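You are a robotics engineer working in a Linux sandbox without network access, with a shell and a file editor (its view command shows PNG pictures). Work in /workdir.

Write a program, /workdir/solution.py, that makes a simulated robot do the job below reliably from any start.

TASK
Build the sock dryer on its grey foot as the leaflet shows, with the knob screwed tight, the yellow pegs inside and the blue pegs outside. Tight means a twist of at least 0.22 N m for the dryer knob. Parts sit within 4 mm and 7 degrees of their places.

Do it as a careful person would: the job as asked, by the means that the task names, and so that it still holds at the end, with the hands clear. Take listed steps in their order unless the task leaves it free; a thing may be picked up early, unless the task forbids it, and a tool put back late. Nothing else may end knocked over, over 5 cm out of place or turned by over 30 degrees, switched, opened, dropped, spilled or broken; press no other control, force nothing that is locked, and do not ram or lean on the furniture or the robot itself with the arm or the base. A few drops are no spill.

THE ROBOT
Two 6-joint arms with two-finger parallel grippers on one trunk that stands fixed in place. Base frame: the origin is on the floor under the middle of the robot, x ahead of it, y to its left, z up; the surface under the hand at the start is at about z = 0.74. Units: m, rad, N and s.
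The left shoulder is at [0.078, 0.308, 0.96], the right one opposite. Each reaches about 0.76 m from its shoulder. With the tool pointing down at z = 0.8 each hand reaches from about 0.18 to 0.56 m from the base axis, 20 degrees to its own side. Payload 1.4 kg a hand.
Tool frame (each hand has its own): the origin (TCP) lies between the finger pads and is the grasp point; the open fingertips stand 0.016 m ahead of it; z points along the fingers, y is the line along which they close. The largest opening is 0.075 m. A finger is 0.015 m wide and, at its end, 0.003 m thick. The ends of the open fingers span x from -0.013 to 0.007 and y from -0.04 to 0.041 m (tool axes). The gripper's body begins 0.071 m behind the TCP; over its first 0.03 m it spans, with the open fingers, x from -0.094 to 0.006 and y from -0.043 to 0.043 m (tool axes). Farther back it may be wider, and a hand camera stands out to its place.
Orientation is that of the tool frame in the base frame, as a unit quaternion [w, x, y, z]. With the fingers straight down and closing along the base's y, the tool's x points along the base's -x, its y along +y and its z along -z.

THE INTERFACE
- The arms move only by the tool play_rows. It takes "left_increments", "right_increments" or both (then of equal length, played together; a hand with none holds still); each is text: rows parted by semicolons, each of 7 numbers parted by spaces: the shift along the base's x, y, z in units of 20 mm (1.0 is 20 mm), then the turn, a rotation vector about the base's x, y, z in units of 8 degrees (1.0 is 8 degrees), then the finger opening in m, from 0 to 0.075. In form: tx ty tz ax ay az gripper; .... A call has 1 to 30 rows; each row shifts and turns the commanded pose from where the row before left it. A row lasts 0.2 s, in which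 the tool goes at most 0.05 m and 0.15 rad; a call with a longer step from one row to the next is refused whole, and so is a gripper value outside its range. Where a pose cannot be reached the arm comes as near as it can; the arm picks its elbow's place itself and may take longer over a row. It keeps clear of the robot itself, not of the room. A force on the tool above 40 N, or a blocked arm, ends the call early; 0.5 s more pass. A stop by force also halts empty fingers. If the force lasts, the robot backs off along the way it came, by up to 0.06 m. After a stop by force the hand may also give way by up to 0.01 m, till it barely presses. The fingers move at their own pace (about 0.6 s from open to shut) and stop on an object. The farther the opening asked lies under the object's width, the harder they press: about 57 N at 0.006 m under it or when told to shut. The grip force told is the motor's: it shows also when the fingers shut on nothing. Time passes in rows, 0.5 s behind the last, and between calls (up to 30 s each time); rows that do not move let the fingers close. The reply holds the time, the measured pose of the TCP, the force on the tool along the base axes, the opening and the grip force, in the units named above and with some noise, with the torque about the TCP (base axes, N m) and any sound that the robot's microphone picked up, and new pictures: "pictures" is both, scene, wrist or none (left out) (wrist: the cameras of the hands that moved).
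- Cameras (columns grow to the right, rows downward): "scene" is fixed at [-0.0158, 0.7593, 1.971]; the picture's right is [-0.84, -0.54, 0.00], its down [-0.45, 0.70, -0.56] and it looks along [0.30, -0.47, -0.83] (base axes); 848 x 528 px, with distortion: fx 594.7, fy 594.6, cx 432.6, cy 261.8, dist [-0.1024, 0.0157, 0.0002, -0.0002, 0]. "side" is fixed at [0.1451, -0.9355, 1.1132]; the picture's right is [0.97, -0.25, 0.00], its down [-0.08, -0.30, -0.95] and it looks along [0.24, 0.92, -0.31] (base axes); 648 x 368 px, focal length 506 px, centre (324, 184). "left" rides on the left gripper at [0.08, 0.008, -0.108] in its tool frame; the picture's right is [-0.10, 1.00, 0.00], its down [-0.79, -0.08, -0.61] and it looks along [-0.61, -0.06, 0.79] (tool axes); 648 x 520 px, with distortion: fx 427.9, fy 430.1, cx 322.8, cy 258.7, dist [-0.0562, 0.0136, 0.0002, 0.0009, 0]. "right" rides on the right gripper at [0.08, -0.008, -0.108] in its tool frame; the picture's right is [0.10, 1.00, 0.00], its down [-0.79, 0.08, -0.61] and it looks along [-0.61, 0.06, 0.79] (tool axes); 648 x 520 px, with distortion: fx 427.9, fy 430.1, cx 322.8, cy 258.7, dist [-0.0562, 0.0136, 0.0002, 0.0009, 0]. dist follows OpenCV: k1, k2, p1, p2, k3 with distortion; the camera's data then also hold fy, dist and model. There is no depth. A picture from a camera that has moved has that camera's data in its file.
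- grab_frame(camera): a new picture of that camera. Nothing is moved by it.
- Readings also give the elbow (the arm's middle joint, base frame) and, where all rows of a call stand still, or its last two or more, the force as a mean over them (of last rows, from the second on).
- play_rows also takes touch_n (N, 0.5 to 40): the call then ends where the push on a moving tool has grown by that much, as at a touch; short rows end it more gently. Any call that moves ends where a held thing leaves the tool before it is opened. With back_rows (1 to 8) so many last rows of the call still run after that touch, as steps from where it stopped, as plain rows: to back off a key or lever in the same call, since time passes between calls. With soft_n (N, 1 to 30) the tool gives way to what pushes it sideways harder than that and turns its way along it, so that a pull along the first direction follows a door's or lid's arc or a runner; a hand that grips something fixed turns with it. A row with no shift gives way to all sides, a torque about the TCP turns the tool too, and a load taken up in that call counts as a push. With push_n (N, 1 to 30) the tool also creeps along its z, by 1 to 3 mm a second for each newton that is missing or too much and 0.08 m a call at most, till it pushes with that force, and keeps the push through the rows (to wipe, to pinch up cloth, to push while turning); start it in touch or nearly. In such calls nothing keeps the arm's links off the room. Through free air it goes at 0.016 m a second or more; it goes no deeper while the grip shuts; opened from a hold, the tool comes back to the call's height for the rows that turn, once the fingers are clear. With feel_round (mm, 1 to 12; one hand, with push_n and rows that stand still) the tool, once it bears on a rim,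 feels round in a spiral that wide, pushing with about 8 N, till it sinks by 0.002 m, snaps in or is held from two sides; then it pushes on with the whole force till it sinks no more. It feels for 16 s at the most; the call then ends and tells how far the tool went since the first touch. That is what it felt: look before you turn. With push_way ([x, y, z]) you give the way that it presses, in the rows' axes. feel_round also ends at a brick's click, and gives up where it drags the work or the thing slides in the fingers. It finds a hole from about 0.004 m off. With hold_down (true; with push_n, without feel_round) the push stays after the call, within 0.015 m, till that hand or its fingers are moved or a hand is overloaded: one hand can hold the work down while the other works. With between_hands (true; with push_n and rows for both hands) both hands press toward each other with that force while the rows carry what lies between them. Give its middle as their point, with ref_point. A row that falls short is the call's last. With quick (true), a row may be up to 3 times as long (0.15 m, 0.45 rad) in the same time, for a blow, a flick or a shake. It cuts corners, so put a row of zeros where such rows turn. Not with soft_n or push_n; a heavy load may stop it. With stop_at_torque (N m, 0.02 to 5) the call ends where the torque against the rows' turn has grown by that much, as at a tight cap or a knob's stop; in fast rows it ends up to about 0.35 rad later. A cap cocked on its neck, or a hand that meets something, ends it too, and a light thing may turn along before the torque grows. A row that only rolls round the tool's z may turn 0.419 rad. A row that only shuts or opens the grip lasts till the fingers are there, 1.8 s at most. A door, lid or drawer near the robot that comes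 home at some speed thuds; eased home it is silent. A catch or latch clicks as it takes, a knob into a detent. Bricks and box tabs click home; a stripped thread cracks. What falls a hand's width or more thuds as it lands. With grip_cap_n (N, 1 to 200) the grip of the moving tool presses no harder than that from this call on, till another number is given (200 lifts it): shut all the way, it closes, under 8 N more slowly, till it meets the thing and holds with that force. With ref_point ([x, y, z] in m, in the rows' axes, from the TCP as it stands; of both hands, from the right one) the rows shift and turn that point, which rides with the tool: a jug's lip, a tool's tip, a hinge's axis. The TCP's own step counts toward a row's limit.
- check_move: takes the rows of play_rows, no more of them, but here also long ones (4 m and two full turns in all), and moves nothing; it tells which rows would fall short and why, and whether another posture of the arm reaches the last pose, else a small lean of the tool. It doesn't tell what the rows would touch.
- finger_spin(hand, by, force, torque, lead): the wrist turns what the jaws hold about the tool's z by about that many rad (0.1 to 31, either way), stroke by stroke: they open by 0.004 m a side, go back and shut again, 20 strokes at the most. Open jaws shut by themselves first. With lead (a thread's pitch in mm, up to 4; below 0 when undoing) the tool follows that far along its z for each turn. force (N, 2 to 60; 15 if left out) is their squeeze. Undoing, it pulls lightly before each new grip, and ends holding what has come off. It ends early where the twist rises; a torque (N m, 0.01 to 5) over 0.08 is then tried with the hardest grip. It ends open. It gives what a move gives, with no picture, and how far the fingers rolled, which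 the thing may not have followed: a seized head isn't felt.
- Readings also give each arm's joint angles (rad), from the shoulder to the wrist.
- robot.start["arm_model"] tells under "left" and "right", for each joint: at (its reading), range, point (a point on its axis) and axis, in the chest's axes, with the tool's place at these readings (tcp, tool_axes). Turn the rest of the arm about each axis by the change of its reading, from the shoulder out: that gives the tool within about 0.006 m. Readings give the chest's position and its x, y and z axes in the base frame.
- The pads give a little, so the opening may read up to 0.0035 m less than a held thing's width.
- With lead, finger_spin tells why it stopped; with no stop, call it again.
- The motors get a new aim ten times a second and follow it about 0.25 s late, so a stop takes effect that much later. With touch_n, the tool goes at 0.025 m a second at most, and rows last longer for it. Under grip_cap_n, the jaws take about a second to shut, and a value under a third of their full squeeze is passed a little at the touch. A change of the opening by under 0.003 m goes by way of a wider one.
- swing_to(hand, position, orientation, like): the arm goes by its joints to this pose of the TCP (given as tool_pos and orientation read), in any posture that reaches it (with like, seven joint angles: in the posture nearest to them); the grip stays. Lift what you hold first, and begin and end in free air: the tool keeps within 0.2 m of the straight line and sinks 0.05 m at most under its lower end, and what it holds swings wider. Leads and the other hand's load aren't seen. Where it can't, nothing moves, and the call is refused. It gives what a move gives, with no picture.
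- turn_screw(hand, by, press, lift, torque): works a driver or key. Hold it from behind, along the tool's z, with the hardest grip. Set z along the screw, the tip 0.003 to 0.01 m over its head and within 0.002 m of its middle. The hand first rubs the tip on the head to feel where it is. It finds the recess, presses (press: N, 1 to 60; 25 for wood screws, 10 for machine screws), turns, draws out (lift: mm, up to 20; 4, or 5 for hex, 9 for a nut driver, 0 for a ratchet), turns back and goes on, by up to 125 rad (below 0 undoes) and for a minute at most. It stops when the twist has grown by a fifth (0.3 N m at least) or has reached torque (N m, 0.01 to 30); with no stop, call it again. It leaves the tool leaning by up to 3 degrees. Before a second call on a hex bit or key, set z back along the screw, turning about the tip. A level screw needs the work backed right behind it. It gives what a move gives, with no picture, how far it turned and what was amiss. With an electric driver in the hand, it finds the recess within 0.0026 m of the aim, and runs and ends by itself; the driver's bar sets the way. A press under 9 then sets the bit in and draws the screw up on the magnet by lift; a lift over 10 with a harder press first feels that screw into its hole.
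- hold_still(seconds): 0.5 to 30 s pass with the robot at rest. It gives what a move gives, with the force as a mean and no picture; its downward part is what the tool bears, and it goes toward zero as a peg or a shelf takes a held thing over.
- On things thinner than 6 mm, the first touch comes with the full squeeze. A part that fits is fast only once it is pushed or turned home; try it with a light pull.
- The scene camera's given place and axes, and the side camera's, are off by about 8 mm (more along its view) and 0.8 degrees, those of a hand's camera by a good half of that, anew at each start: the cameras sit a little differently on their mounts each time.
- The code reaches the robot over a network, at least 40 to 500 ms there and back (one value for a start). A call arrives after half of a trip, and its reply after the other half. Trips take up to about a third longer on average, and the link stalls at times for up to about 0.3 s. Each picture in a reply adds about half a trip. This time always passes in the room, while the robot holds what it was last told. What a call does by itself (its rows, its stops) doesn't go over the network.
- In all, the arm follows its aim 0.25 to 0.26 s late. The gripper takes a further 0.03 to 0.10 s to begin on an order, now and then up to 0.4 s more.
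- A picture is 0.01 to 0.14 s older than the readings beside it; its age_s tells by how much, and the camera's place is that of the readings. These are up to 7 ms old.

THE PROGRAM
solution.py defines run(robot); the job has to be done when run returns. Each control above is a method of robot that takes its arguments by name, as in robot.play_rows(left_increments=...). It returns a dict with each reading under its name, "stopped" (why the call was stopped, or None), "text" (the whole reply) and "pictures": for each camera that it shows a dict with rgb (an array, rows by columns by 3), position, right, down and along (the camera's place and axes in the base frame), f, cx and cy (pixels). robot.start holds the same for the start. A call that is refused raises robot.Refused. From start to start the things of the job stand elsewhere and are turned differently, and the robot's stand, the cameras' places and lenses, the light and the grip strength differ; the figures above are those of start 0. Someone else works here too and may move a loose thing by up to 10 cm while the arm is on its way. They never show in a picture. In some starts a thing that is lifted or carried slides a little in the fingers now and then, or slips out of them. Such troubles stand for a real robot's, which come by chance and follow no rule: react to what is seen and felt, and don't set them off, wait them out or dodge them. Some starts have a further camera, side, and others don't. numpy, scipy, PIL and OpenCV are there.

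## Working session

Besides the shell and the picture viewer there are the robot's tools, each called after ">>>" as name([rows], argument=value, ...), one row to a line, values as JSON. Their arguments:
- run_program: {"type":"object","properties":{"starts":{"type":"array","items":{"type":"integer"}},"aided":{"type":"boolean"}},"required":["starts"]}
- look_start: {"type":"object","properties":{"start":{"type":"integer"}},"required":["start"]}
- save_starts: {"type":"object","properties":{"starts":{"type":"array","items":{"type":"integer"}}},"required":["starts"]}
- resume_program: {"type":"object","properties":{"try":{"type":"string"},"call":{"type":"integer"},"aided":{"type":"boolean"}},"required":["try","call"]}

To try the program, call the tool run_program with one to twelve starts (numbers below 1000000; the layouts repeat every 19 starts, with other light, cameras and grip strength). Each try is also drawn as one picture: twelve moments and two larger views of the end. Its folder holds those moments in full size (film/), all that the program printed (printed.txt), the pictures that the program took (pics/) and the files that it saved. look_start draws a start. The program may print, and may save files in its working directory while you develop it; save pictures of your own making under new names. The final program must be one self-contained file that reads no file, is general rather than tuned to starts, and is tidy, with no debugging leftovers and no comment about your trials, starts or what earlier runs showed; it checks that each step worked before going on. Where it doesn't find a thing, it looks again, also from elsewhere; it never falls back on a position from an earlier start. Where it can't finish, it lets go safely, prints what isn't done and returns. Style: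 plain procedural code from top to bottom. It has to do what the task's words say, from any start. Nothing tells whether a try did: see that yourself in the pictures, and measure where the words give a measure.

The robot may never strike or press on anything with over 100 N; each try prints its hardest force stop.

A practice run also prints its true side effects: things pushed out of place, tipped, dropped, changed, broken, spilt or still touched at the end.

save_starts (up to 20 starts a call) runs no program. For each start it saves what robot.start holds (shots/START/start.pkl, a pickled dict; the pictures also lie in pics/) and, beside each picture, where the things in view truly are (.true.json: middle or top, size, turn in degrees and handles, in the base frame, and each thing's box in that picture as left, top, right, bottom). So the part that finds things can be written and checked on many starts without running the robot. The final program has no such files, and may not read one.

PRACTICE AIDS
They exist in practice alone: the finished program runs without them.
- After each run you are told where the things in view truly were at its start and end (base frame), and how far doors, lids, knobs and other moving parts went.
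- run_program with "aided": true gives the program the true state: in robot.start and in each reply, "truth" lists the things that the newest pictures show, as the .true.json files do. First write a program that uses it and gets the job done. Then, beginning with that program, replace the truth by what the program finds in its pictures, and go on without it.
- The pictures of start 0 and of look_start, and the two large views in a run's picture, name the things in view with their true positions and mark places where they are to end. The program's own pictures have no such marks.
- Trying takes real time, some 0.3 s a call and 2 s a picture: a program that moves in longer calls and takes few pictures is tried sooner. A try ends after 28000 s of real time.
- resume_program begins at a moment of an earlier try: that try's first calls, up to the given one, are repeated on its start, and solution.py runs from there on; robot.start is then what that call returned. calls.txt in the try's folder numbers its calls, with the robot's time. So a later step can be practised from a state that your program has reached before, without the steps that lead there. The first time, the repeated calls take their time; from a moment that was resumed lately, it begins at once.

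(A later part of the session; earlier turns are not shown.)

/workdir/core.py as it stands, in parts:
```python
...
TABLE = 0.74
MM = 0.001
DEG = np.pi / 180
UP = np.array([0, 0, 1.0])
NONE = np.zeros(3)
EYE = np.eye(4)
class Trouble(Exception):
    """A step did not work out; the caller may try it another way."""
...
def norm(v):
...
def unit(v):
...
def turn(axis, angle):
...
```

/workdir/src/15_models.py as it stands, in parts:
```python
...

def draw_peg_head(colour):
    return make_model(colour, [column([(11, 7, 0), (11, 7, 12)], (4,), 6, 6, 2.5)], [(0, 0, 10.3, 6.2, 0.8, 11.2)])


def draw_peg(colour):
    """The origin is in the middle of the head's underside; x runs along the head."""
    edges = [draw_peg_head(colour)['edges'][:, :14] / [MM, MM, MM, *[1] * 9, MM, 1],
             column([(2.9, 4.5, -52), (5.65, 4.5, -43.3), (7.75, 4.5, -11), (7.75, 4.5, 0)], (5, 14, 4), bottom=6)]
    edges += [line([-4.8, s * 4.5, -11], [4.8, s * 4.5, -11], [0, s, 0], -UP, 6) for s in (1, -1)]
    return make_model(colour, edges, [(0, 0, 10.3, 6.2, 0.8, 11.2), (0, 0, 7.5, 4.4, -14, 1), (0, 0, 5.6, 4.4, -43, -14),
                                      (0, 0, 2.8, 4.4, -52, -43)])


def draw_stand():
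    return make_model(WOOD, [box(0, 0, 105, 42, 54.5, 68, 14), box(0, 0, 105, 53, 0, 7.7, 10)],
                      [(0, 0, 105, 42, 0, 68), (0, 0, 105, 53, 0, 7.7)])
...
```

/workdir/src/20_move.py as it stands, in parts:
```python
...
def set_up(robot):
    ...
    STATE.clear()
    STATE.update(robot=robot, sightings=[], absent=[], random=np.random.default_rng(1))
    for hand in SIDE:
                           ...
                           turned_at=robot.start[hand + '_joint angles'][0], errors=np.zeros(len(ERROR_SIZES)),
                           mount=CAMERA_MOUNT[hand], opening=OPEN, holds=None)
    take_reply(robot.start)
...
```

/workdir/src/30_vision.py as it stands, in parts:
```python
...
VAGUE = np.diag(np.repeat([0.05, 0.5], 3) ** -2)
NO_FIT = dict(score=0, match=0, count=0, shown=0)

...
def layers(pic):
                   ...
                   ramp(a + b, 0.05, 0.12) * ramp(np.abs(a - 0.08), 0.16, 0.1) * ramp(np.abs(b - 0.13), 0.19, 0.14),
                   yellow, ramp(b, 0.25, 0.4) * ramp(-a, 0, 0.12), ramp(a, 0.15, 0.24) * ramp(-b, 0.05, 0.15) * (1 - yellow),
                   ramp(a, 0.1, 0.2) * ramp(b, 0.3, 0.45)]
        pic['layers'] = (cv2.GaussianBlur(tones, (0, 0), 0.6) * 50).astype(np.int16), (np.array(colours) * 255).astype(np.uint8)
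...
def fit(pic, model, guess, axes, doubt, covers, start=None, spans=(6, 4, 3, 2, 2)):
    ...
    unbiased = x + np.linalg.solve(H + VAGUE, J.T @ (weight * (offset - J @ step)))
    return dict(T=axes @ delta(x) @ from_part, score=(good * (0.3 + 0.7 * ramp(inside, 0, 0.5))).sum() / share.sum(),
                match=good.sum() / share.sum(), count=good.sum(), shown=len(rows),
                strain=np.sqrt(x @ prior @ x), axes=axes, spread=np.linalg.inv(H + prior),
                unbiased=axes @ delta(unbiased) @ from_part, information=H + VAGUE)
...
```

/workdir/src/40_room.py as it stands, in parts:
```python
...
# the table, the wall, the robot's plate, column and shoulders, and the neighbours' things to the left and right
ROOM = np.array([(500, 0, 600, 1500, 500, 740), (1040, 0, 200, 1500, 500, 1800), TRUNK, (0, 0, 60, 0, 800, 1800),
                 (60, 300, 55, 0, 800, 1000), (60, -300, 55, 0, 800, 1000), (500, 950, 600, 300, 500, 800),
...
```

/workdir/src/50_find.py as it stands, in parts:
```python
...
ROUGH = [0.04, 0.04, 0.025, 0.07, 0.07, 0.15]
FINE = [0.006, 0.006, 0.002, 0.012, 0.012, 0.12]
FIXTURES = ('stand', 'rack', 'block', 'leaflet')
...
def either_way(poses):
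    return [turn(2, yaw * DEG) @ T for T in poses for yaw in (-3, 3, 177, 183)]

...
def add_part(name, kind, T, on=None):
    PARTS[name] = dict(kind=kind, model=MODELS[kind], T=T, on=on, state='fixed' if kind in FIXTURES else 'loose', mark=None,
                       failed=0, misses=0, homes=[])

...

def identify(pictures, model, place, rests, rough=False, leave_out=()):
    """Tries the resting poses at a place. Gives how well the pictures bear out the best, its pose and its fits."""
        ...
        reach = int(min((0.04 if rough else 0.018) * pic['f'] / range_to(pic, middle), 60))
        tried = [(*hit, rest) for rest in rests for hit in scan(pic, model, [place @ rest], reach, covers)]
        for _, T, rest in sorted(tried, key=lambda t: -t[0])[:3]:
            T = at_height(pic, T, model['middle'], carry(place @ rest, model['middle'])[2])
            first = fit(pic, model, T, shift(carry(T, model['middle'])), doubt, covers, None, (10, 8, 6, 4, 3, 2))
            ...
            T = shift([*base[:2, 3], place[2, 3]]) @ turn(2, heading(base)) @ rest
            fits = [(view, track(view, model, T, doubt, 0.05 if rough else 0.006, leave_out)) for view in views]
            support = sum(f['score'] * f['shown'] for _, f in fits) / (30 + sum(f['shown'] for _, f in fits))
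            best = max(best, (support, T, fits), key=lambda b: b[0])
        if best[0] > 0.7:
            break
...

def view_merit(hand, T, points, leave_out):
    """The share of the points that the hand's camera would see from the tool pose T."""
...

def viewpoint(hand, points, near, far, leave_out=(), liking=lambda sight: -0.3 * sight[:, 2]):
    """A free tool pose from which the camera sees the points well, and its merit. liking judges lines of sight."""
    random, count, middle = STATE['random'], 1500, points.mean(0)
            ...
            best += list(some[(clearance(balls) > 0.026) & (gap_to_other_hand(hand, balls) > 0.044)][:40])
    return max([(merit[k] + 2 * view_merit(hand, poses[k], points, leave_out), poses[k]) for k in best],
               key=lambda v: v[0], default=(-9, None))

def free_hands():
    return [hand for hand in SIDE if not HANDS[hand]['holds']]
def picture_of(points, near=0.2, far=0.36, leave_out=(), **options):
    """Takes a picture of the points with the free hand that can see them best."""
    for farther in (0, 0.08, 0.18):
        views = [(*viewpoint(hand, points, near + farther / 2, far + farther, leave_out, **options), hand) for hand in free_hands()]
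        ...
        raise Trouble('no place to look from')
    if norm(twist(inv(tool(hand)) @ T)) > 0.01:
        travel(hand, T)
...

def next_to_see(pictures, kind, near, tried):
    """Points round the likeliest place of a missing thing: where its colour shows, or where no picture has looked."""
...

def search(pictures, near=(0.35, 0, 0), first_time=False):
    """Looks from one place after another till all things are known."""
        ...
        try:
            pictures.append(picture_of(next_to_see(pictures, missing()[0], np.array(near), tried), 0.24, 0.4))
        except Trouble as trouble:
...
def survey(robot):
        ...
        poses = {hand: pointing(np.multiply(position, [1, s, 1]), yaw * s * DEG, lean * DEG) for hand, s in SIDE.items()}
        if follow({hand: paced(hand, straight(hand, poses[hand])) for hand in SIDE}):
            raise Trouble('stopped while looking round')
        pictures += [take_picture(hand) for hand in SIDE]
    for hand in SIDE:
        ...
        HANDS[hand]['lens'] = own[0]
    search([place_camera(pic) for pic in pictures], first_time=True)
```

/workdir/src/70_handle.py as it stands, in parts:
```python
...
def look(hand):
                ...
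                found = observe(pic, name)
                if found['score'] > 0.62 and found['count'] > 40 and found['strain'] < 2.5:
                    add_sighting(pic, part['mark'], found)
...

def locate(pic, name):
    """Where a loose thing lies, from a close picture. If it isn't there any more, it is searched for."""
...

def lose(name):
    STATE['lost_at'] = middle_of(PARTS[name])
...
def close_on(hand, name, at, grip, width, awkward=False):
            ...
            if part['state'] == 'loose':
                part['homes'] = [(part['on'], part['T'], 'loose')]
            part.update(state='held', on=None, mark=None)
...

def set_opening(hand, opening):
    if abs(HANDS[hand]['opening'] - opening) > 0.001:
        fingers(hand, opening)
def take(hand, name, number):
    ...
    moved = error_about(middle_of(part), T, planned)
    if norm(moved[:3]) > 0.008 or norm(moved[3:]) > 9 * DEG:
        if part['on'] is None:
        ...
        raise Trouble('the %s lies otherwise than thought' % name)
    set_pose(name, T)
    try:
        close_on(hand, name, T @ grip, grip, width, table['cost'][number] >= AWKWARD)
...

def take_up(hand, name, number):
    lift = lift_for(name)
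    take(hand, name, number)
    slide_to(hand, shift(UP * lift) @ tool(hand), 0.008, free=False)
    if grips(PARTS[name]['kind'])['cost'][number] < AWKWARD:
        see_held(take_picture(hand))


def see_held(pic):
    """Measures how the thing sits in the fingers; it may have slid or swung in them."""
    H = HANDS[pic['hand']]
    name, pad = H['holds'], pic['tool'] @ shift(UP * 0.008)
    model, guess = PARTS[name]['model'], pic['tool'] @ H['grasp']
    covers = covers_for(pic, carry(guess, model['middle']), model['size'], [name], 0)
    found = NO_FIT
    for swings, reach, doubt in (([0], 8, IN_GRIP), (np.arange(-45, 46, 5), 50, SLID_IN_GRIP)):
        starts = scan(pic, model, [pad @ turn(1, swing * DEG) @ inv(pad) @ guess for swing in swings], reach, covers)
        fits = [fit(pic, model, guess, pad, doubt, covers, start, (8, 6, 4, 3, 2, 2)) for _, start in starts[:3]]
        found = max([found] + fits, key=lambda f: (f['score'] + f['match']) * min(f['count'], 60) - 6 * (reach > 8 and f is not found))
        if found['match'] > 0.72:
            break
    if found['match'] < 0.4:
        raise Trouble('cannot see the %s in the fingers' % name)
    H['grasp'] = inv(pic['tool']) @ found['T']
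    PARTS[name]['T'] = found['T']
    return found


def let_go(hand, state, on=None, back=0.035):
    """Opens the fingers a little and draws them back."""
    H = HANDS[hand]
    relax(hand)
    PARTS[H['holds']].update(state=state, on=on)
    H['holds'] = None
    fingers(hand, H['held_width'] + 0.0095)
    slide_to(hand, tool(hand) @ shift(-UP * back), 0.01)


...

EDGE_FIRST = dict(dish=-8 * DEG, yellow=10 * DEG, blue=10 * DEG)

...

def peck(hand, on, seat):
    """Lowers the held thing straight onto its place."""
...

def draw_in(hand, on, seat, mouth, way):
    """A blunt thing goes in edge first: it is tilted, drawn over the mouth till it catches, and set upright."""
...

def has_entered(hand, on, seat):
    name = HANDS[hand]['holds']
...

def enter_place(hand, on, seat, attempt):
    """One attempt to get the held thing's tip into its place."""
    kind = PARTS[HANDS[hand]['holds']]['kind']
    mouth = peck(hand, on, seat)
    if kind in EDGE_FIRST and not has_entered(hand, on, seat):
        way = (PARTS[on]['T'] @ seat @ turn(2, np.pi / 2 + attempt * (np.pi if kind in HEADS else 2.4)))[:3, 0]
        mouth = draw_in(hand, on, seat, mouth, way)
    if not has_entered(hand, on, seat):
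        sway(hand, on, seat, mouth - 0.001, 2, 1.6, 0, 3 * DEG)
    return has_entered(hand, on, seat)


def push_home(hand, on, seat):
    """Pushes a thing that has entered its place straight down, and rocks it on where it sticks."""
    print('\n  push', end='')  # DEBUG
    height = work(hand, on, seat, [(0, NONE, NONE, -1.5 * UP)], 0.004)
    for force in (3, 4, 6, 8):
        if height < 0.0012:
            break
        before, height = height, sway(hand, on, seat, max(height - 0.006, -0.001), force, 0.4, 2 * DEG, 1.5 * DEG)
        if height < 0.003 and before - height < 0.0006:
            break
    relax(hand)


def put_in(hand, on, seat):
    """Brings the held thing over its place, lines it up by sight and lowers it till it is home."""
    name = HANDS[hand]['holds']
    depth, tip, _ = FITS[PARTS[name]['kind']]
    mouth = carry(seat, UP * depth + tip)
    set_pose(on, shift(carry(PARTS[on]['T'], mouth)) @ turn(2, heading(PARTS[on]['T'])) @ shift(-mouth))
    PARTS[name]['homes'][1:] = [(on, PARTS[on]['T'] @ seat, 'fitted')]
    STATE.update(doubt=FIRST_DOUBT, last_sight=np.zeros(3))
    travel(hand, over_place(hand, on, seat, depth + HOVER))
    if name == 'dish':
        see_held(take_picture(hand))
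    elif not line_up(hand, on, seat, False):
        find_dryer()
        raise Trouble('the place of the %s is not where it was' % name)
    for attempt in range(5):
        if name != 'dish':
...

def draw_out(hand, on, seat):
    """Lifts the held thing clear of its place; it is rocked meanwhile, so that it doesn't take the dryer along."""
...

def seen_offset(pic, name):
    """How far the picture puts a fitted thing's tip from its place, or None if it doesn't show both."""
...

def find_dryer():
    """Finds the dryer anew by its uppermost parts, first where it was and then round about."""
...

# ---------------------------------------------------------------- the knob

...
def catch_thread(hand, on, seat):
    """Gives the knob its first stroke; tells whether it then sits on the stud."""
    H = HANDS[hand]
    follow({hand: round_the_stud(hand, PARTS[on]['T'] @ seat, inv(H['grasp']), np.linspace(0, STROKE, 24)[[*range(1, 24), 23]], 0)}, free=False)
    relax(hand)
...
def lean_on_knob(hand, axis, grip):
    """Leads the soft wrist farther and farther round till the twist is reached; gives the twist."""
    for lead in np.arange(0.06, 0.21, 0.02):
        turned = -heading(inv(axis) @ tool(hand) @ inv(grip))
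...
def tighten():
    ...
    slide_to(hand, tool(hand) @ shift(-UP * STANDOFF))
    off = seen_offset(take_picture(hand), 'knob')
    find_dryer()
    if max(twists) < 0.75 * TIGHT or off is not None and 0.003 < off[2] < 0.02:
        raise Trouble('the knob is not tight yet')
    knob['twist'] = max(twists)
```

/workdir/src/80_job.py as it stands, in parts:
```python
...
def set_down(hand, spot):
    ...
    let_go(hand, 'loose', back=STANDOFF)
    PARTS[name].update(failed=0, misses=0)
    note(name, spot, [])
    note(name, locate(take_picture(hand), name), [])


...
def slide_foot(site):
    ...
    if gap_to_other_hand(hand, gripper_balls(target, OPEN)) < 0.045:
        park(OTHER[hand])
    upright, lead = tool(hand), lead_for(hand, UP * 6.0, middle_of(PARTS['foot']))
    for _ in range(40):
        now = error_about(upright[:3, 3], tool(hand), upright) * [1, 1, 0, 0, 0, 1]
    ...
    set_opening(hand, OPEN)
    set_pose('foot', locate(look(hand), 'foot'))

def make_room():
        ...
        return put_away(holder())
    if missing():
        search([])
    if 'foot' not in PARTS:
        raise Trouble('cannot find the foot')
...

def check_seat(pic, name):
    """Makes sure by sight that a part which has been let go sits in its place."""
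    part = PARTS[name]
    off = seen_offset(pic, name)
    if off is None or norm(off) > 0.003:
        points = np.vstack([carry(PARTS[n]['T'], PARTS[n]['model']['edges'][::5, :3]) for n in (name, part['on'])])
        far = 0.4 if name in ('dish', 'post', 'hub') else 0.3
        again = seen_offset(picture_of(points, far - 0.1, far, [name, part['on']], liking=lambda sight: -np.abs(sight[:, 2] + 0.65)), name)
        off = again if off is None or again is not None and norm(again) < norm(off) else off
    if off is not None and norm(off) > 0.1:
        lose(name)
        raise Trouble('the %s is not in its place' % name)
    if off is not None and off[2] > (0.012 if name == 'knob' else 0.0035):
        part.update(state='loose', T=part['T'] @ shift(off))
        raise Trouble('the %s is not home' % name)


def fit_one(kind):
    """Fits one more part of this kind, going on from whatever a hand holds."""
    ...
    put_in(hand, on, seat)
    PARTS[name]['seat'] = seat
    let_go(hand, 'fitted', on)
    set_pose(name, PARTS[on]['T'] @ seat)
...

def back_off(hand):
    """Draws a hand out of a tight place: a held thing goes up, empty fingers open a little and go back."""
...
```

```bash
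cd /workdir && cat > t37.py <<'E'
from du import *
load_cp('018_start47',538)
V=pickle.load(open('v/pegs.pkl','rb'))
def peg(colour,t0,tl,t1,t2,w0,w1,w2,z1,z2,z3,hx,hy,hz):
    edges=[column([(hx,hy,0),(hx,hy,hz)],(4,),6,6,2.5),column([(w2,t2,z3),(w1,t1,z2),(w0,tl,z1)],(5,14),bottom=6),column([(w0,t0,z1),(w0,t0,0)],(4,))]
    edges+=[line([-4.8,s*t0,z1],[4.8,s*t0,z1],[0,s,0],-UP,6) for s in (1,-1)]
    return make_model(colour,edges,[(0, 0, 10.3, 6.2, 0.8, 11.2), (0, 0, 7.5, 3.8, -14, 1), (0, 0, 5.5, 3.8, -43, -14),(0, 0, 2.8, 3.8, -51.5, -43)])
par=dict(t0=4.2,tl=4,t1=3.9,t2=3.9,w0=7.7,w1=5.6,w2=2.9,z1=-11,z2=-43.3,z3=-52,hx=11.25,hy=6.9,hz=12)
for kind,col in(('yellow',YELLOW),('blue',BLUE)):
    W=[dict(v) for v in V if v['kind']==kind]
    fitdims(lambda **k:peg(col,**k),par,['t0','tl','t1','t2','w0','w1','w2','z1','z2','z3','hx','hy','hz'],W,spans=(4,3,3,2,2,2))
E
python t37.py; cat dry.py
```

```text
{'t0': 4.28, 'tl': 4.04, 't1': 3.93, 't2': 3.93, 'w0': 7.71, 'w1': 5.62, 'w2': 2.91, 'z1': -11.18, 'z2': -43.87, 'z3': -52.35, 'hx': 11.3, 'hy': 6.91, 'hz': 11.73} sd [0.05 0.07 0.06 0.07 0.06 0.09 0.14 0.13 0.72 0.46 0.14 0.07 0.09] res 0.26 24
{'t0': 4.25, 'tl': 3.98, 't1': 3.94, 't2': 3.95, 'w0': 7.68, 'w1': 5.54, 'w2': 2.88, 'z1': -10.94, 'z2': -42.99, 'z3': -51.28, 'hx': 11.26, 'hy': 6.89, 'hz': 12.02} sd [0.06 0.07 0.07 0.09 0.08 0.13 0.2  0.17 0.94 0.53 0.16 0.07 0.12] res 0.30 16
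"""kinematic dry run: no vision, no contact"""
import sys,time,traceback,pickle,core
from du import *
import du
class Bot:
    Refused=RuntimeError
    def __init__(s): s.T={h:HOME[h].copy() for h in SIDE};s.w={h:OPEN for h in SIDE};s.n=0;s.rows=0;s.pics=0;s.low=9
    def reply(s):
        from scipy.spatial.transform import Rotation as R
        r=dict(stopped=None,text='')
        for h in SIDE:
            q=R.from_matrix(s.T[h][:3,:3]).as_quat();r.update({h+'_tool_pos':s.T[h][:3,3].copy(),h+'_orientation':np.r_[q[3],q[:3]],h+'_gripper_width':s.w[h],h+'_ft_force':np.zeros(3),h+'_torque':np.zeros(3),h+'_finger_force':50})
        return r
    def play_rows(s,**k):
        s.n+=1
        if s.n>2500: raise SystemExit('calls')
        for h in SIDE:
            if h+'_increments' in k:
                for row in k[h+'_increments'].split(';'):
                    row=np.array(row.split(),float);T=s.T[h];s.rows+=1
                    N=delta(np.r_[0,0,0,row[3:6]*8*DEG])@T;N[:3,3]=T[:3,3]+.02*row[:3];s.T[h]=N
                    s.w[h]=row[6] if row[6]>0 else WIDTH.get(h,0)
                assert np.isfinite(joints(h,s.T[h])).all(),'unreachable aim'
        return dict(s.reply(),stopped='torque' if 'stop_at_torque' in k and s.n%3==0 or 'stop_at_torque' in k and s.n%7==0 else None)
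WIDTH={}
def start(s):
    du.layout(s);b=Bot();STATE['robot']=b;core.STICTION[:]=1e-9
    st=pickle.load(open(f'shots/{s}/start.pkl','rb'))
    for h in SIDE: HANDS[h].update(sent=HOME[h].copy(),sag=np.zeros(6),lens=st['pictures'][h])
    take_reply(b.reply())
    extra=pickle.load(open('extra.pkl','rb')).get(s,{}) if os.path.exists('extra.pkl') else {}
    for k,T in extra.items(): add_part(k,k,T)
    if 'knob' not in PARTS:
        P=shift(np.random.default_rng(s).uniform([.25,-.1,TABLE],[.55,.4,TABLE+1e-9],(99,3)));add_part('knob','knob',P[0]);PARTS['knob']['T']=P[np.argmax(clearance(load_balls('knob',P),['knob'],ROOM[1:])>.03)]
    for a in names_of('arm'):
        if 'rack' not in PARTS and PARTS[a]['T'][2,2]>.995: add_part('rack','rack',shift([*middle_of(PARTS[a])[:2],TABLE])@turn(2,heading(PARTS[a]['T'])+np.pi/2))
    return b
def fake_picture(h,pic=None):
    STATE['robot'].pics+=1
    return place_camera(dict(HANDS[h]['lens'],hand=h,q=HANDS[h]['q'],width=HANDS[h]['width'],other_tool=tool(OTHER[h]),other_width=HANDS[OTHER[h]]['width']))
_close=core.close_on
def close(hand,name,at,grip,width,*a): WIDTH[hand]=width-.001;_close(hand,name,at,grip,width,*a)
core.PLAY=0
core.take_picture=fake_picture;core.look=fake_picture;core.close_on=close
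def loc(pic,name):
    p=PARTS[name]
    if p['kind']=='arm' and p['T'][2,2]>.995 and middle_of(p)[2]<TABLE+.017: return shift([*middle_of(p)[:2],TABLE])@turn(2,heading(p['T']))@lying('arm',turn(1,11*DEG),6.4)
    return p['T']
core.locate=loc
core.seen_offset=lambda *a:np.zeros(3);core.find_dryer=lambda:None;core.lean_on_knob=lambda *a:1;core.search=lambda *a,**k:None
core.see_held=lambda pic:dict(score=1,match=1,T=PARTS[HANDS[pic['hand']]['holds']]['T'])
core.observe=lambda pic,name,*a,**k:dict(score=1,match=1,count=99,T=PARTS[name]['T'])
core.align=lambda h,on,pic:on!='foot' or pic['hand']!=h
_t=core.tighten
def tight():
    WIDTH.update(left=.039,right=.039);_t()
core.tighten=tight
_e=core.enter_place;_lead=core.lead_for
core.lead_for=lambda *a:0*_lead(*a)
def ent(*a): _e(*a);return True
core.enter_place=ent
```

```bash
cd /workdir && cp -r src src_018 && python - <<'E'
from ed import *
# ---- models
between('src/15_models.py','def draw_peg_head','def draw_stand','''def draw_peg_head(colour):
    return make_model(colour, [column([(11.25, 6.9, 0), (11.25, 6.9, 12)], (4,), 6, 6, 2.5)], [(0, 0, 10.4, 6.1, 0.8, 11.2)])


def draw_peg(colour):
    """The origin is in the middle of the head's underside; x runs along the head."""
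    edges = [draw_peg_head(colour)['edges'][:, :14] / [MM, MM, MM, *[1] * 9, MM, 1],
             column([(2.9, 3.95, -52), (5.6, 3.95, -43.5), (7.7, 4, -11)], (5, 14), bottom=6),
             column([(7.7, 4.25, -11), (7.7, 4.25, 0)], (4,))]
    edges += [line([-4.8, s * 4.25, -11], [4.8, s * 4.25, -11], [0, s, 0], -UP, 6) for s in (1, -1)]
    return make_model(colour, edges, [(0, 0, 10.4, 6.1, 0.8, 11.2), (0, 0, 7.5, 3.9, -14, 1), (0, 0, 5.5, 3.9, -43, -14),
                                      (0, 0, 2.8, 3.9, -52, -43)])


''')
# ---- vision
sub('src/30_vision.py',"NO_FIT = dict(score=0, match=0, count=0, shown=0)","NO_FIT = dict(score=0, match=0, count=0, shown=0, evidence=-99)",
'''    return dict(T=axes @ delta(x) @ from_part, score=(good * (0.3 + 0.7 * ramp(inside, 0, 0.5))).sum() / share.sum(),
                match=good.sum() / share.sum(), count=good.sum(), shown=len(rows),
''','''    tinted = (good * (0.3 + 0.7 * ramp(inside, 0, 0.5))).sum()
    spill = (colour_at(pic, model['edges'][rows, 14].astype(int), uv + 4 * normal) * ~crease).sum()
    return dict(T=axes @ delta(x) @ from_part, score=tinted / share.sum(), match=good.sum() / share.sum(), count=good.sum(),
                evidence=0.85 * (good.sum() + tinted) - 0.7 * share.sum() - 1.5 * spill, shown=len(rows),
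''')
# ---- find
sub('src/50_find.py',"FINE = [0.006, 0.006, 0.002,","FINE = [0.006, 0.006, 0.003,",
"for T in poses for yaw in (-3, 3, 177, 183)]","for T in poses for yaw in (0, 180)]",
"failed=0, misses=0, homes=[])","failed=0, homes=[])",
'''        tried = [(*hit, rest) for rest in rests for hit in scan(pic, model, [place @ rest], reach, covers)]
        for _, T, rest in sorted(tried, key=lambda t: -t[0])[:3]:
''','''        swings = turn(2, np.arange(-15, 16, 5) * DEG) if len(rests) > 1 and is_long(model) else [EYE]
        tried = [(*hit, rest) for rest in rests for hit in scan(pic, model, place @ swings @ rest, reach, covers)[:1]]
        for _, T, rest in sorted(tried, key=lambda t: -t[0])[:4]:
''',"0.05 if rough else 0.006, leave_out","0.05 if rough else 0.011, leave_out","if best[0] > 0.7:","if best[0] > 0.8:",
'''def identify(pictures''','''def is_long(model):
    """Whether the thing's turn on the table is plain from its outline."""
    return (model['blocks'][:, 3] > 0).any() and model['size'] > 0.03


def identify(pictures''')
sub('src/50_find.py',"def viewpoint(hand","def viewpoints(hand",
'''    """A free tool pose from which the camera sees the points well, and its merit. liking judges lines of sight."""''',
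'''    """Free poses for a look at the points, as (merit, share seen, hand, tool pose). liking judges lines of sight."""''')
between('src/50_find.py',"    return max([(merit[k] + 2 * view_merit","def free_hands",'''    shares = [share_seen(hand, poses[k], points, leave_out) for k in best]
    return [(merit[k] + 2 * share, share, hand, poses[k]) for k, share in zip(best, shares)]


''')
sub('src/50_find.py',"def view_merit(","def share_seen(")
between('src/50_find.py',"    for farther in (0, 0.08, 0.18):","    if norm(twist(inv(tool(hand)) @ T)) > 0.01:",'''    views = [(-9, 0, None, None)]
    for farther in (0, 0.08, 0.18):
        views += [view for hand in free_hands() for view in viewpoints(hand, points, near + farther / 2, far + farther, leave_out, **options)]
        _, share, hand, T = max(views, key=lambda v: v[0])
        if share > 0.5:
            break
    if hand is None:
        raise Trouble('no place to look from')
''')
# ---- room
sub('src/40_room.py',"TRUNK, (0, 0, 60","np.add(TRUNK, (0, 0, 6, 0, 0, 0)), (0, 0, 60")
sub('src/20_move.py',"opening=OPEN, holds=None)","opening=OPEN, holds=None, place=None)")
# ---- handle
H='src/70_handle.py'
sub(H,"found['strain'] < 2.5","found['strain'] < 3")
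between(H,'def locate(pic, name):','def lose(name)','''def locate_in_fixture(pic, name):
    """Where a peg stands in the stand, or the post in its block."""
    part = PARTS[name]
    found = observe(pic, part['on'])
    if found['match'] > 0.45:
        set_pose(part['on'], found['T'])
    own = track(pic, HEADS.get(part['kind'], part['model']), part['T'], [0.001] * 3 + [0.015] * 3, 0.002, [name, part['on']])
    if found['match'] < 0.45 and own['match'] < 0.6:
        note(part['on'], find_again(*appearance(part['on'])), [])
        raise Trouble('the %s is not where it was' % part['on'])
    return own['T'] if own['match'] > 0.5 else part['T']


def locate(pic, name):
    """Where a loose thing lies, from a close picture. If it isn't there any more, it is searched for."""
    part = PARTS[name]
    if part['on'] in FIXTURES:
        return locate_in_fixture(pic, name)
    guesses = [part['T'] @ turn(2, yaw * DEG) for yaw in ((0, 22, 45, 68) if name in ('foot', 'hub') else (0,))]
    doubt = FINE if part['mark'] else [0.006] * 3 + [0.1] * 3
    found = max((observe(pic, name, doubt, guess=T) for T in guesses), key=lambda f: f['evidence'])
    if found['score'] < 0.85 and not part['on']:
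        rests = AS_LAID_OUT.get(part['kind'], []) + FALLEN.get(part['kind'], [])
        middle = middle_of(part)
        place = shift([*middle[:2], level_at(middle)]) @ turn(2, long_heading(name))
        _, T, fits = identify([pic], part['model'], place, rests, leave_out=[name])
        if T is not None and fits[0][1]['score'] > found['score'] + 0.06 and fits[0][1]['evidence'] > found['evidence']:
            found = fits[0][1]
            note(name, T, [])
    if found['score'] < 0.45 and found['match'] < 0.7:
        lose(name)
        search([pic], STATE['lost_at'])
        raise Trouble('the %s is not where it was' % name)
    middle, seen = middle_of(part), inv(pic['T']) @ found['T']
    moved = error_about(middle, found['T'], part['T'])
    if not part['on'] and (norm(moved[:3]) > 0.004 or norm(moved[3:]) > 4 * DEG):
        turned = heading(found['T'] @ inv(part['T']))
        note(name, shift(middle + moved[:3] * [1, 1, 0]) @ turn(2, turned) @ shift(-middle) @ part['T'], [(pic, found)])
        calibrate()
    return place_camera(pic)['T'] @ seen


def find_again(model, names):
    """Finds a thing that stands upright, first where it was and then round about; gives its pose."""
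    before = shift(PARTS[names[0]]['T'][:3, 3]) @ turn(2, heading(PARTS[names[0]]['T']))
    rests = turn(2, np.arange(-42, 45, 6) * DEG)
    for far in (0.3, 0.4, 0.46):
        pic = picture_of(carry(before, model['edges'][::6, :3]), far - 0.08, far, names)
        for away in [NONE, *(0.06 * turns(8)[:, :3, 0] if far > 0.35 else [])]:
            support, T, _ = identify([pic], model, shift(away) @ before, rests, away.any(), names)
            if support > 0.5:
                print('  again', names[0], '%d' % (support * 100), (error_about(before[:3, 3], T, before) * [1e3, 1e3, 1e3, 57, 57, 57]).round(1))  # DEBUG
                return T
    raise Trouble('cannot see the ' + names[0])


''')
between(H,"    if norm(moved[:3]) > 0.008 or norm(moved[3:]) > 9 * DEG:","    set_pose(name, T)\n    try:",'''    if norm(moved[:2]) > 0.008 or abs(moved[2]) > 0.012 or norm(moved[3:]) > 9 * DEG:
        print('  moved', (moved * [1e3, 1e3, 1e3, 57, 57, 57]).round())  # DEBUG
        raise Trouble('the %s lies otherwise than thought' % name)
''')
between(H,'def take_up(','def let_go(','''def take_up(hand, name, number):
    part = PARTS[name]
    lift, place = lift_for(name), part.pop('place', None)
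    take(hand, name, number)
    if place:
        draw_out(hand, *place)
    else:
        slide_to(hand, shift(UP * lift) @ tool(hand), 0.008, free=False)
    if grips(part['kind'])['cost'][number] < AWKWARD:
        see_held(take_picture(hand))


def see_held(pic):
    """Measures how the thing sits in the fingers; it may have slid or swung in them."""
    H = HANDS[pic['hand']]
    name, pad = H['holds'], pic['tool'] @ shift(UP * 0.008)
    model, guess = PARTS[name]['model'], pic['tool'] @ H['grasp']
    covers = covers_for(pic, carry(guess, model['middle']), model['size'], [name], 0)
    found = NO_FIT
    for swings, reach, doubt in (([0], 8, IN_GRIP), (np.arange(-45, 46, 5), 50, SLID_IN_GRIP)):
        starts = scan(pic, model, [pad @ turn(1, swing * DEG) @ inv(pad) @ guess for swing in swings], reach, covers)
        fits = [fit(pic, model, guess, pad, doubt, covers, start, (8, 6, 4, 3, 2, 2)) for _, start in starts[:4]]
        best = max(fits, key=lambda f: f['evidence'], default=NO_FIT)
        if best['evidence'] > found['evidence'] + 4 + 0.05 * found['count']:
            found = best
        if found['match'] > 0.85:
            break
    if found['match'] < 0.4:
        raise Trouble('cannot see the %s in the fingers' % name)
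    change = twist(inv(pad) @ found['T'] @ inv(guess) @ pad) * [1e3, 1e3, 1e3, 57, 57, 57]  # DEBUG
    if norm(change) > 4: print('  SLID', name, change[[0, 2, 4]].round(), '%d' % (found['match'] * 100))  # DEBUG
    H['grasp'] = inv(pic['tool']) @ found['T']
    PARTS[name]['T'] = found['T']
    return found


''')
sub(H,"    H['holds'] = None\n    fingers(hand, H['held_width'] + 0.0095)","    H.update(holds=None, place=None)\n    fingers(hand, H['held_width'] + 0.0095)")
sub(H,"EDGE_FIRST = dict(dish=-8 * DEG, yellow=10 * DEG, blue=10 * DEG)",
'''EDGE_FIRST = dict(dish=-8 * DEG, post=7 * DEG, yellow=10 * DEG, blue=10 * DEG)
FIRST_DEPTH = dict(dish=0.008, post=0.0085, hub=0.009, arm=0.009, knob=0.009, yellow=0.011, blue=0.011)
FALL_HOME = ('dish', 'post', 'hub')''')
between(H,'def peck(','def draw_in(','''def goes_in(hand, on, seat):
    """Aims the held thing a little way into its place; the soft arm gives way if it doesn't go in."""
    name = HANDS[hand]['holds']
    height = FITS[PARTS[name]['kind']][0] - FIRST_DEPTH[PARTS[name]['kind']]
    if off_place(name, on, seat)[2] > height + 0.0035:
        work(hand, on, seat, [(height, NONE, NONE, NONE)])
    off = off_place(name, on, seat)
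    return off[2] < height + 0.0035 and norm(off[:2]) < 0.012


def peck(hand, on, seat):
    """Lowers the held thing straight onto its place; tells whether it goes in."""
    poise(hand, over_place(hand, on, seat, FITS[PARTS[HANDS[hand]['holds']]['kind']][0] + 0.003))
    print('\\n  peck', HANDS[hand]['holds'], hand[0], (off_place(HANDS[hand]['holds'], on, seat) / MM).round(1), end='')  # DEBUG
    return goes_in(hand, on, seat)


''')
between(H,'def has_entered(','def draw_out(','''def enter_place(hand, on, seat, attempt):
    """One attempt to get the held thing's tip into its place."""
    if peck(hand, on, seat):
        return True
    name = HANDS[hand]['holds']
    kind = PARTS[name]['kind']
    mouth = max(off_place(name, on, seat)[2], FITS[kind][0] - 0.0025)
    if kind in EDGE_FIRST and (kind != 'post' or attempt % 2):
        way = (PARTS[on]['T'] @ seat @ turn(2, np.pi / 2 + attempt * (np.pi if kind in HEADS else 2.4)))[:3, 0]
        draw_in(hand, on, seat, mouth, way)
        if goes_in(hand, on, seat):
            return True
    sway(hand, on, seat, off_place(name, on, seat)[2] - 0.001, 2, 1.1 if kind == 'post' else 1.6, 0, 3 * DEG)
    return goes_in(hand, on, seat)


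def push_home(hand, on, seat):
    """Pushes a thing that has entered its place straight down and rocks it on where it sticks; tells whether it is home."""
    name = HANDS[hand]['holds']
    depth = FITS[PARTS[name]['kind']][0]
    set_pose(on, shift((PARTS[on]['T'] @ seat)[:3, :3] @ (off_place(name, on, seat) * [0.7, 0.7, 0])) @ PARTS[on]['T'])
    print('\\n  push', end='')  # DEBUG
    height = work(hand, on, seat, [(0, NONE, NONE, -1.5 * UP)], 0.004)
    for force in (3, 3, 4, 4, 6, 8):
        before = height
        if height > 0.0012:
            height = sway(hand, on, seat, max(height - 0.006, -0.001), force, 0.4, 2 * DEG, 1.5 * DEG)
        if height < 0.004 or before - height < 0.001:
            relax(hand)
            align(hand, on, take_picture(hand))
            *aside, height = off_place(name, on, seat)
            print('  home', (off_place(name, on, seat) / MM).round(1))  # DEBUG
            if height < (0.0045 if name in FALL_HOME else 0.0028):
                return True
            if height > depth - 0.012 and (norm(aside) > 0.004 or force > 3):
                return False
    return name in FALL_HOME and height < 0.012


def put_in(hand, on, seat):
    """Brings the held thing over its place, lines it up by sight and lowers it till it is home."""
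    H = HANDS[hand]
    name = H['holds']
    depth, tip, _ = FITS[PARTS[name]['kind']]
    mouth = carry(seat, UP * depth + tip)
    set_pose(on, shift(carry(PARTS[on]['T'], mouth)) @ turn(2, heading(PARTS[on]['T'])) @ shift(-mouth))
    PARTS[name]['homes'][1:] = [(on, PARTS[on]['T'] @ seat, seat)]
    STATE.update(doubt=FIRST_DOUBT, last_sight=NONE)
    travel(hand, over_place(hand, on, seat, depth + HOVER))
    if name == 'dish':
        see_held(take_picture(hand))
    elif not line_up(hand, on, seat, False):
        find_dryer()
        raise Trouble('the place of the %s is not where it was' % name)
    H['place'], free_sag = (on, seat), H['sag']
    for attempt in range(5):
        if slack(joints_for(hand, over_place(hand, on, seat, depth + 0.005))) < 0.04:
            raise Trouble('the %s has shifted in the fingers' % name)
        if name != 'dish':
            slide_to(hand, over_place(hand, on, seat, depth + 0.005), 0.006)
            line_up(hand, on, seat, attempt % 3 == 2)
        if catch_thread(hand, on, seat) if name == 'knob' else enter_place(hand, on, seat, attempt) and push_home(hand, on, seat):
            return
        H['sag'] = free_sag
        draw_out(hand, on, seat)
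    H['place'] = None
    find_dryer()
    raise Trouble('the %s does not go in' % name)


''')
between(H,'def seen_offset(','# ---------------------------------------------------------------- the knob','''def seen_height(pic, name):
    """How far over its place the picture puts a fitted thing; infinite if it doesn't show both."""
    part = PARTS[name]
    on, seat = part['place']
    under = observe(pic, on, [0.004] * 3 + [0.02, 0.02, 0.05])
    if under['match'] < 0.55 or under['count'] < 18:
        print('    check', name, 'unseen')  # DEBUG
        return np.inf
    place = under['T'] @ seat
    found = observe(pic, name, [0.0007, 0.0007, 0.006, 0.02, 0.02, 0.04], 0.006, place)
    print('    check', name, '%d %d' % (under['match'] * 100, found['match'] * 100), (error_about(place[:3, 3], found['T'], place)[:3] * 1e3).round(1))  # DEBUG
    return (inv(place) @ found['T'])[2, 3] if found['match'] + found['score'] > 1 else np.inf


def find_dryer():
    """Finds the dryer anew by its uppermost parts."""
    root = 'hub' if fitted('hub') else 'post' if fitted('post') else 'foot'
    names = [name for name, part in PARTS.items() if part['state'] == 'fitted' and part['on'] == root]
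    T = find_again(joined(PARTS[root]['model'], [(PARTS[name]['model'], PARTS[name]['place'][1]) for name in names]), [root, *names])
    before = shift(PARTS[root]['T'][:3, 3]) @ turn(2, heading(PARTS[root]['T']))
    if norm((T - before)[:2, 3]) > 0.008 or root == 'foot':
        note('foot', T @ inv(before) @ PARTS['foot']['T'], [])
    set_pose(root, T)
    for name in names:
        set_pose(name, T @ PARTS[name]['place'][1])


''')
sub(H,'''    """Gives the knob its first stroke; tells whether it then sits on the stud."""
    H = HANDS[hand]
''','''    """Sets the knob on the stud and gives it its first stroke; tells whether it then sits there."""
    H = HANDS[hand]
    park(OTHER[hand])
    peck(hand, on, seat)
''','''    set_opening(hand, opening)
    travel(hand, knob['T']''','''    park(OTHER[hand])
    set_opening(hand, opening)
    travel(hand, knob['T']''',
'''    off = seen_offset(take_picture(hand), 'knob')
    find_dryer()
    if max(twists) < 0.75 * TIGHT or off is not None and 0.003 < off[2] < 0.02:
''','''    height = lowest_seen(take_picture(hand), 'knob', 0.0035)
    find_dryer()
    if max(twists) < 0.75 * TIGHT or height > 0.0035:
''',"np.arange(0.06, 0.21, 0.02)","np.arange(0.06, 0.21, 0.015)",
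'''def find_dryer():''','''def lowest_seen(pic, name, enough):
    """The least height over its place that pictures give for a fitted thing; it looks from new sides till that is low enough."""
    names = [name, PARTS[name]['on']]
    points = np.vstack([carry(PARTS[n]['T'], PARTS[n]['model']['edges'][::5, :3]) for n in names])
    far = 0.4 if name in FALL_HOME else 0.3
    height = seen_height(pic, name)
    for _ in range(3):
        if height > enough:
            last = unit((middle_of(PARTS[name]) - pic['T'][:3, 3]) * [1, 1, 0])
            pic = picture_of(points, far - 0.1, far, names, liking=lambda sight: -np.abs(sight[:, 2] + 0.6) - 0.6 * np.abs(sight @ last))
            height = min(height, seen_height(pic, name))
    return height


def find_dryer():''')
# ---- job
J='src/80_job.py'
sub(J,'''    PARTS[name].update(failed=0, misses=0)
    note(name, spot, [])
    note(name, locate(take_picture(hand), name), [])
''','''    PARTS[name]['failed'] = 0
    note(name, spot, [])
    locate(take_picture(hand), name)
''',"    set_pose('foot', locate(look(hand), 'foot'))","    locate(look(hand), 'foot')")
sub(H,"[(part['on'], part['T'], 'loose')]","[(part['on'], part['T'], None)]")
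between(J,'def check_seat(','def fit_one(','''def check_seat(pic, name):
    """Makes sure by sight that a part which has been let go sits in its place."""
    part = PARTS[name]
    allowed = 0.012 if name == 'knob' else 0.0035 if part['kind'] in HEADS else 0.0055
    height = lowest_seen(pic, name, allowed)
    if np.isinf(height):
        lose(name)
        find_dryer()
        look_for(name, part)
        raise Trouble('the %s was not seen in its place' % name)
    if height > allowed:
        part.update(state='loose', T=part['T'] @ shift(UP * height))
        raise Trouble('the %s is not home' % name)


''')
sub(J,"    PARTS[name]['seat'] = seat\n","    PARTS[name]['place'] = place\n")
between(J,'def back_off(',None,'''def inspect():
    """A last look at the finished dryer; a peg that has left its place is fitted again."""
    find_dryer()
    pegs = fitted('yellow') + fitted('blue')
    pic = picture_of(np.array([middle_of(PARTS[name]) + UP * 0.026 for name in pegs]), 0.26, 0.36, pegs)
    for name in pegs:
        check_seat(pic, name)
    for hand in SIDE:
        park(hand)
    STATE['inspected'] = True


# ---------------------------------------------------------------- when something goes wrong

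def back_off(hand):
    """Draws a hand out of a tight place: a held thing goes up, empty fingers open a little and go back."""
    H = HANDS[hand]
    place, H['place'] = H['place'], None
    if H['holds'] and place:
        draw_out(hand, *place)
    if not H['holds'] and H['opening'] == 0 and H['width'] > 0.004:
        relax(hand, H['width'] + 0.01)
    for _ in range(3):
        ways = [shift(UP * 0.025) @ tool(hand)] + [tool(hand) @ shift(-UP * 0.03)] * (not H['holds'])
        ways = [T for T in ways if slack(joints_for(hand, T)) > 0]
        if ways and clearance(present_balls(hand, H['q'])) < 0.006:
            slide_to(hand, max(ways, key=lambda T: clearance(gripper_balls(T, H['width']))), 0.008, free=False)


def look_for(name, part):
    """Looks for a part that has left the fingers, first in the holes that it came from or was going to."""
    for on, T, seat in part['homes']:
        if on in PARTS and norm(carry(T, part['model']['middle']) - STATE['lost_at']) < 0.09:
            T = T if seat is None else PARTS[on]['T'] @ seat
            pic = picture_of(carry(T, part['model']['edges'][::3, :3]), 0.2, 0.32, [on])
            found = track(pic, part['model'], T, [0.004] * 3 + [0.03] * 3, 0.01)
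            if found['score'] > 0.6 and found['count'] > 15:
                add_part(name, part['kind'], found['T'], on)
                PARTS[name]['homes'] = part['homes']
                if seat is not None:
                    PARTS[name].update(place=(on, seat), state='fitted')
                    if lowest_seen(pic, name, 0.0035) > (0.012 if name == 'knob' else 0.0035):
                        PARTS[name]['state'] = 'loose'
                return
    search([], STATE['lost_at'])


def recover(troubles):
    """After a trouble: the hands back off, what is lost is looked for, and a grip that keeps failing is given up."""
    slipped = [(hand, H['holds'], PARTS[H['holds']]) for hand, H in HANDS.items() if has_slipped(hand)]
    for hand, name, _ in slipped:
        HANDS[hand]['holds'] = None
        lose(name)
    for hand in SIDE:
        back_off(hand)
    for _, name, part in slipped:
        look_for(name, part)
    for hand in free_hands() if troubles > 1 else []:
        park(hand)
    if holder() and troubles % 4 == 0:
        put_away(holder())


def attempt_to(action, *arguments, tries=1):
    """Runs an action till it goes through; tells whether it did."""
    for _ in range(tries):
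        try:
            action(*arguments)
            return True
        except Exception as trouble:
            print('trying again:', trouble)
            if not isinstance(trouble, Trouble): print(traceback.format_exc())  # DEBUG
    return False


def lower_and_open(hand):
    """The last resort for a held thing: it goes straight down till it touches something, and is let go there."""
    fall = (load_balls(HANDS[hand]['holds'], PARTS[HANDS[hand]['holds']]['T'])[0][:, 2] - TABLE).min()
    follow({hand: straight(hand, shift(-UP * fall) @ tool(hand))[1:]}, free=False, touch_n=6)
    let_go(hand, 'loose')


def withdraw():
    """Leaves both hands empty and clear of everything."""
    attempt_to(recover, 1, tries=2)
    for hand in SIDE:
        if HANDS[hand]['holds']:
            attempt_to(lambda: HANDS[hand]['holds'] and put_away(hand), tries=3) or attempt_to(lower_and_open, hand)
    for hand in [*SIDE, *SIDE]:
        attempt_to(park, hand)


# ---------------------------------------------------------------- the whole job

def open_steps():
    """The steps of the leaflet that are still open, in their order: name, function, arguments."""
    steps = [] if STATE.get('room_made') else [('the foot', make_room)]
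    for kind in ORDER:
        steps += [('%s %d' % (kind, k + 1), fit_one, kind) for k in range(len(fitted(kind)), WANTED[kind])]
        if kind == 'knob' and 'twist' not in PARTS.get('knob', {}):
            steps.append(('tightening the knob', tighten))
    return steps + ([] if STATE.get('inspected') else [('the last look', inspect)])


def build():
    """Works on the open steps in their order, till none is left or one of them keeps failing."""
    rounds, troubles = {}, {}
    while open_steps():
        name, *step = open_steps()[0]
        rounds[name] = rounds.get(name, 0) + 1
        if rounds[name] > 30 or troubles.get(name, 0) > 11:
            return
        if not attempt_to(*step):
            troubles[name] = troubles.get(name, 0) + 1
            attempt_to(recover, troubles[name], tries=3)


def run(robot):
    set_up(robot)
    if attempt_to(survey, robot, tries=2):
        build()
    withdraw()
    left = [step[0] for step in open_steps()]
    print('Not done: ' + ', '.join(left) if left else 'The sock dryer is built.')
''')
E
grep -n "'seat'\|misses\|seen_offset\|has_entered\|PURPLE" src/*.py; cat ed.py
```

```text
src/15_models.py:7:TEAL, PLAIN, YELLOW, BLUE, WOOD, PURPLE = range(6)
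def sub(f,*pairs):
    f='/workdir/src/'+f if f[0].isdigit() else f
    s=open(f).read()
    for a,b in zip(pairs[::2],pairs[1::2]):
        assert a in s,a
        s=s.replace(a,b)
    open(f,'w').write(s)
def between(f,a,b,new):
    f='/workdir/src/'+f if f[0].isdigit() else f
    s=open(f).read();i=s.index(a);j=s.index(b,i+1) if b else len(s)
    open(f,'w').write(s[:i]+new+s[j:])
```

```bash
cd /workdir && python - <<'E'
from ed import *
H='src/70_handle.py';J='src/80_job.py'
sub(H,'''    lift, place = lift_for(name), part.pop('place', None)
    take(hand, name, number)
    if place:
        draw_out(hand, *place)
''','''    lift = lift_for(name)
    take(hand, name, number)
    if 'place' in part:
        draw_out(hand, *part.pop('place'))
''')
sub(J,'''        search([])
        raise Trouble('no %s at hand' % kind)''','''        search([], STATE['lost_at'])
        raise Trouble('no %s at hand' % kind)''',"    if missing():\n        search([])","    if missing():\n        search([], STATE['lost_at'])",
"attempt_to(survey, robot, tries=2)","attempt_to(survey, robot)")
sub('src/20_move.py',"absent=[], random","absent=[], lost_at=np.array([0.35, 0, 0]), random")
sub('src/50_find.py',"def search(pictures, near=(0.35, 0, 0), first_time=False):","def search(pictures, near, first_time=False):","np.array(near), tried","near, tried",
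"for pic in pictures], first_time=True)","for pic in pictures], STATE['lost_at'], True)",
'''        if follow({hand: paced(hand, straight(hand, poses[hand])) for hand in SIDE}):
            raise Trouble('stopped while looking round')
''','''        follow({hand: paced(hand, straight(hand, poses[hand])) for hand in SIDE})
''')
sub('src/15_models.py',"WOOD, PURPLE = range(6)","WOOD = range(5)")
sub('src/30_vision.py',''' * (1 - yellow),
                   ramp(a, 0.1, 0.2) * ramp(b, 0.3, 0.45)]''',''' * (1 - yellow)]''')
E
python build.py; cat > t38.py <<'E'
from dry import *
for s in range(19):
    b=start(s);st=pickle.load(open(f'shots/{s}/start.pkl','rb'));g={}
    for h in SIDE: take_reading(h,joints(h,read_pose(st,h)))
    t0={h:(tool(h)[:3,3]*1000).round() for h in SIDE}
    for position,yaw,lean in SURVEY:
        for h,sd in SIDE.items():
            P=straight(h,pointing(np.multiply(position,[1,sd,1]),yaw*sd*DEG,lean*DEG));g[h]=min(g.get(h,9),clearance(present_balls(h,P),room=ROOM[:2]).min());take_reading(h,P[-1])
    print(s,'post',(PARTS['post']['T'][:2,3]*1000).round(),'stand',(PARTS['stand']['T'][:2,3]*1000).round(),'foot',(PARTS['foot']['T'][:2,3]*1000).round(),[round(v*1000) for v in g.values()],t0['left'],t0['right'])
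E
python t38.py
```

```text
2595 lines
0 post [536. 207.] stand [ 523. -258.] foot [355. -33.] [50, 50] [292. 416. 961.] [ 225. -502. 1014.]
1 post [538. 398.] stand [ 512. -174.] foot [344. 102.] [50, 50] [318.  96. 963.] [ 252. -477. 1014.]
2 post [539. 274.] stand [ 496. -208.] foot [455.  58.] [50, 50] [ 260.   85. 1000.] [ 370. -232.  962.]
3 post [475. 347.] stand [ 446. -185.] foot [319.  19.] [50, 50] [316. 115. 962.] [ 326. -222.  962.]
4 post [516. 271.] stand [ 454. -174.] foot [400.  62.] [50, 50] [302. 139. 962.] [ 330. -212.  962.]
5 post [534. 363.] stand [ 444. -105.] foot [344. 152.] [50, 50] [353. 175. 961.] [ 280. -435.  959.]
6 post [544. 136.] stand [ 518. -287.] foot [449. -27.] [50, 50] [273.  29. 963.] [ 299. -257.  962.]
7 post [552. 388.] stand [ 485. -171.] foot [321. 173.] [50, 50] [366. 208. 963.] [ 272. -455.  960.]
8 post [508. 193.] stand [ 490. -262.] foot [482.  17.] [50, 50] [269.  57. 962.] [ 311. -242. 1015.]
9 post [481. 202.] stand [ 424. -321.] foot [276.  86.] [50, 50] [300. 398. 961.] [ 341. -261.  962.]
10 post [463. 349.] stand [ 455. -229.] foot [335. -21.] [50, 50] [274.  24. 963.] [ 326. -266.  962.]
11 post [487. 196.] stand [ 472. -375.] foot [430.   8.] [50, 50] [268. -26. 964.] [ 177. -536.  984.]
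12 post [477. 250.] stand [ 457. -250.] foot [284.  62.] [50, 50] [266.  60. 963.] [ 239. -493.  961.]
13 post [580. 392.] stand [ 553. -223.] foot [385. 147.] [50, 50] [297. 157. 999.] [ 260. -468.  960.]
14 post [462. 257.] stand [ 415. -247.] foot [336.  98.] [50, 50] [315. 108. 963.] [ 355. -240.  985.]
15 post [476. 220.] stand [ 448. -307.] foot [456. -92.] [50, 50] [275.   8. 964.] [ 285. -313.  961.]
16 post [523. 158.] stand [ 499. -337.] foot [432. -27.] [50, 50] [272.  10. 963.] [ 314. -275. 1029.]
17 post [481. 246.] stand [ 422. -236.] foot [411.  66.] [50, 50] [ 265.   63. 1010.] [ 323. -226.  990.]
18 post [512. 265.] stand [ 537. -281.] foot [447.  67.] [50, 50] [271.  44. 963.] [ 232. -496.  961.]
```

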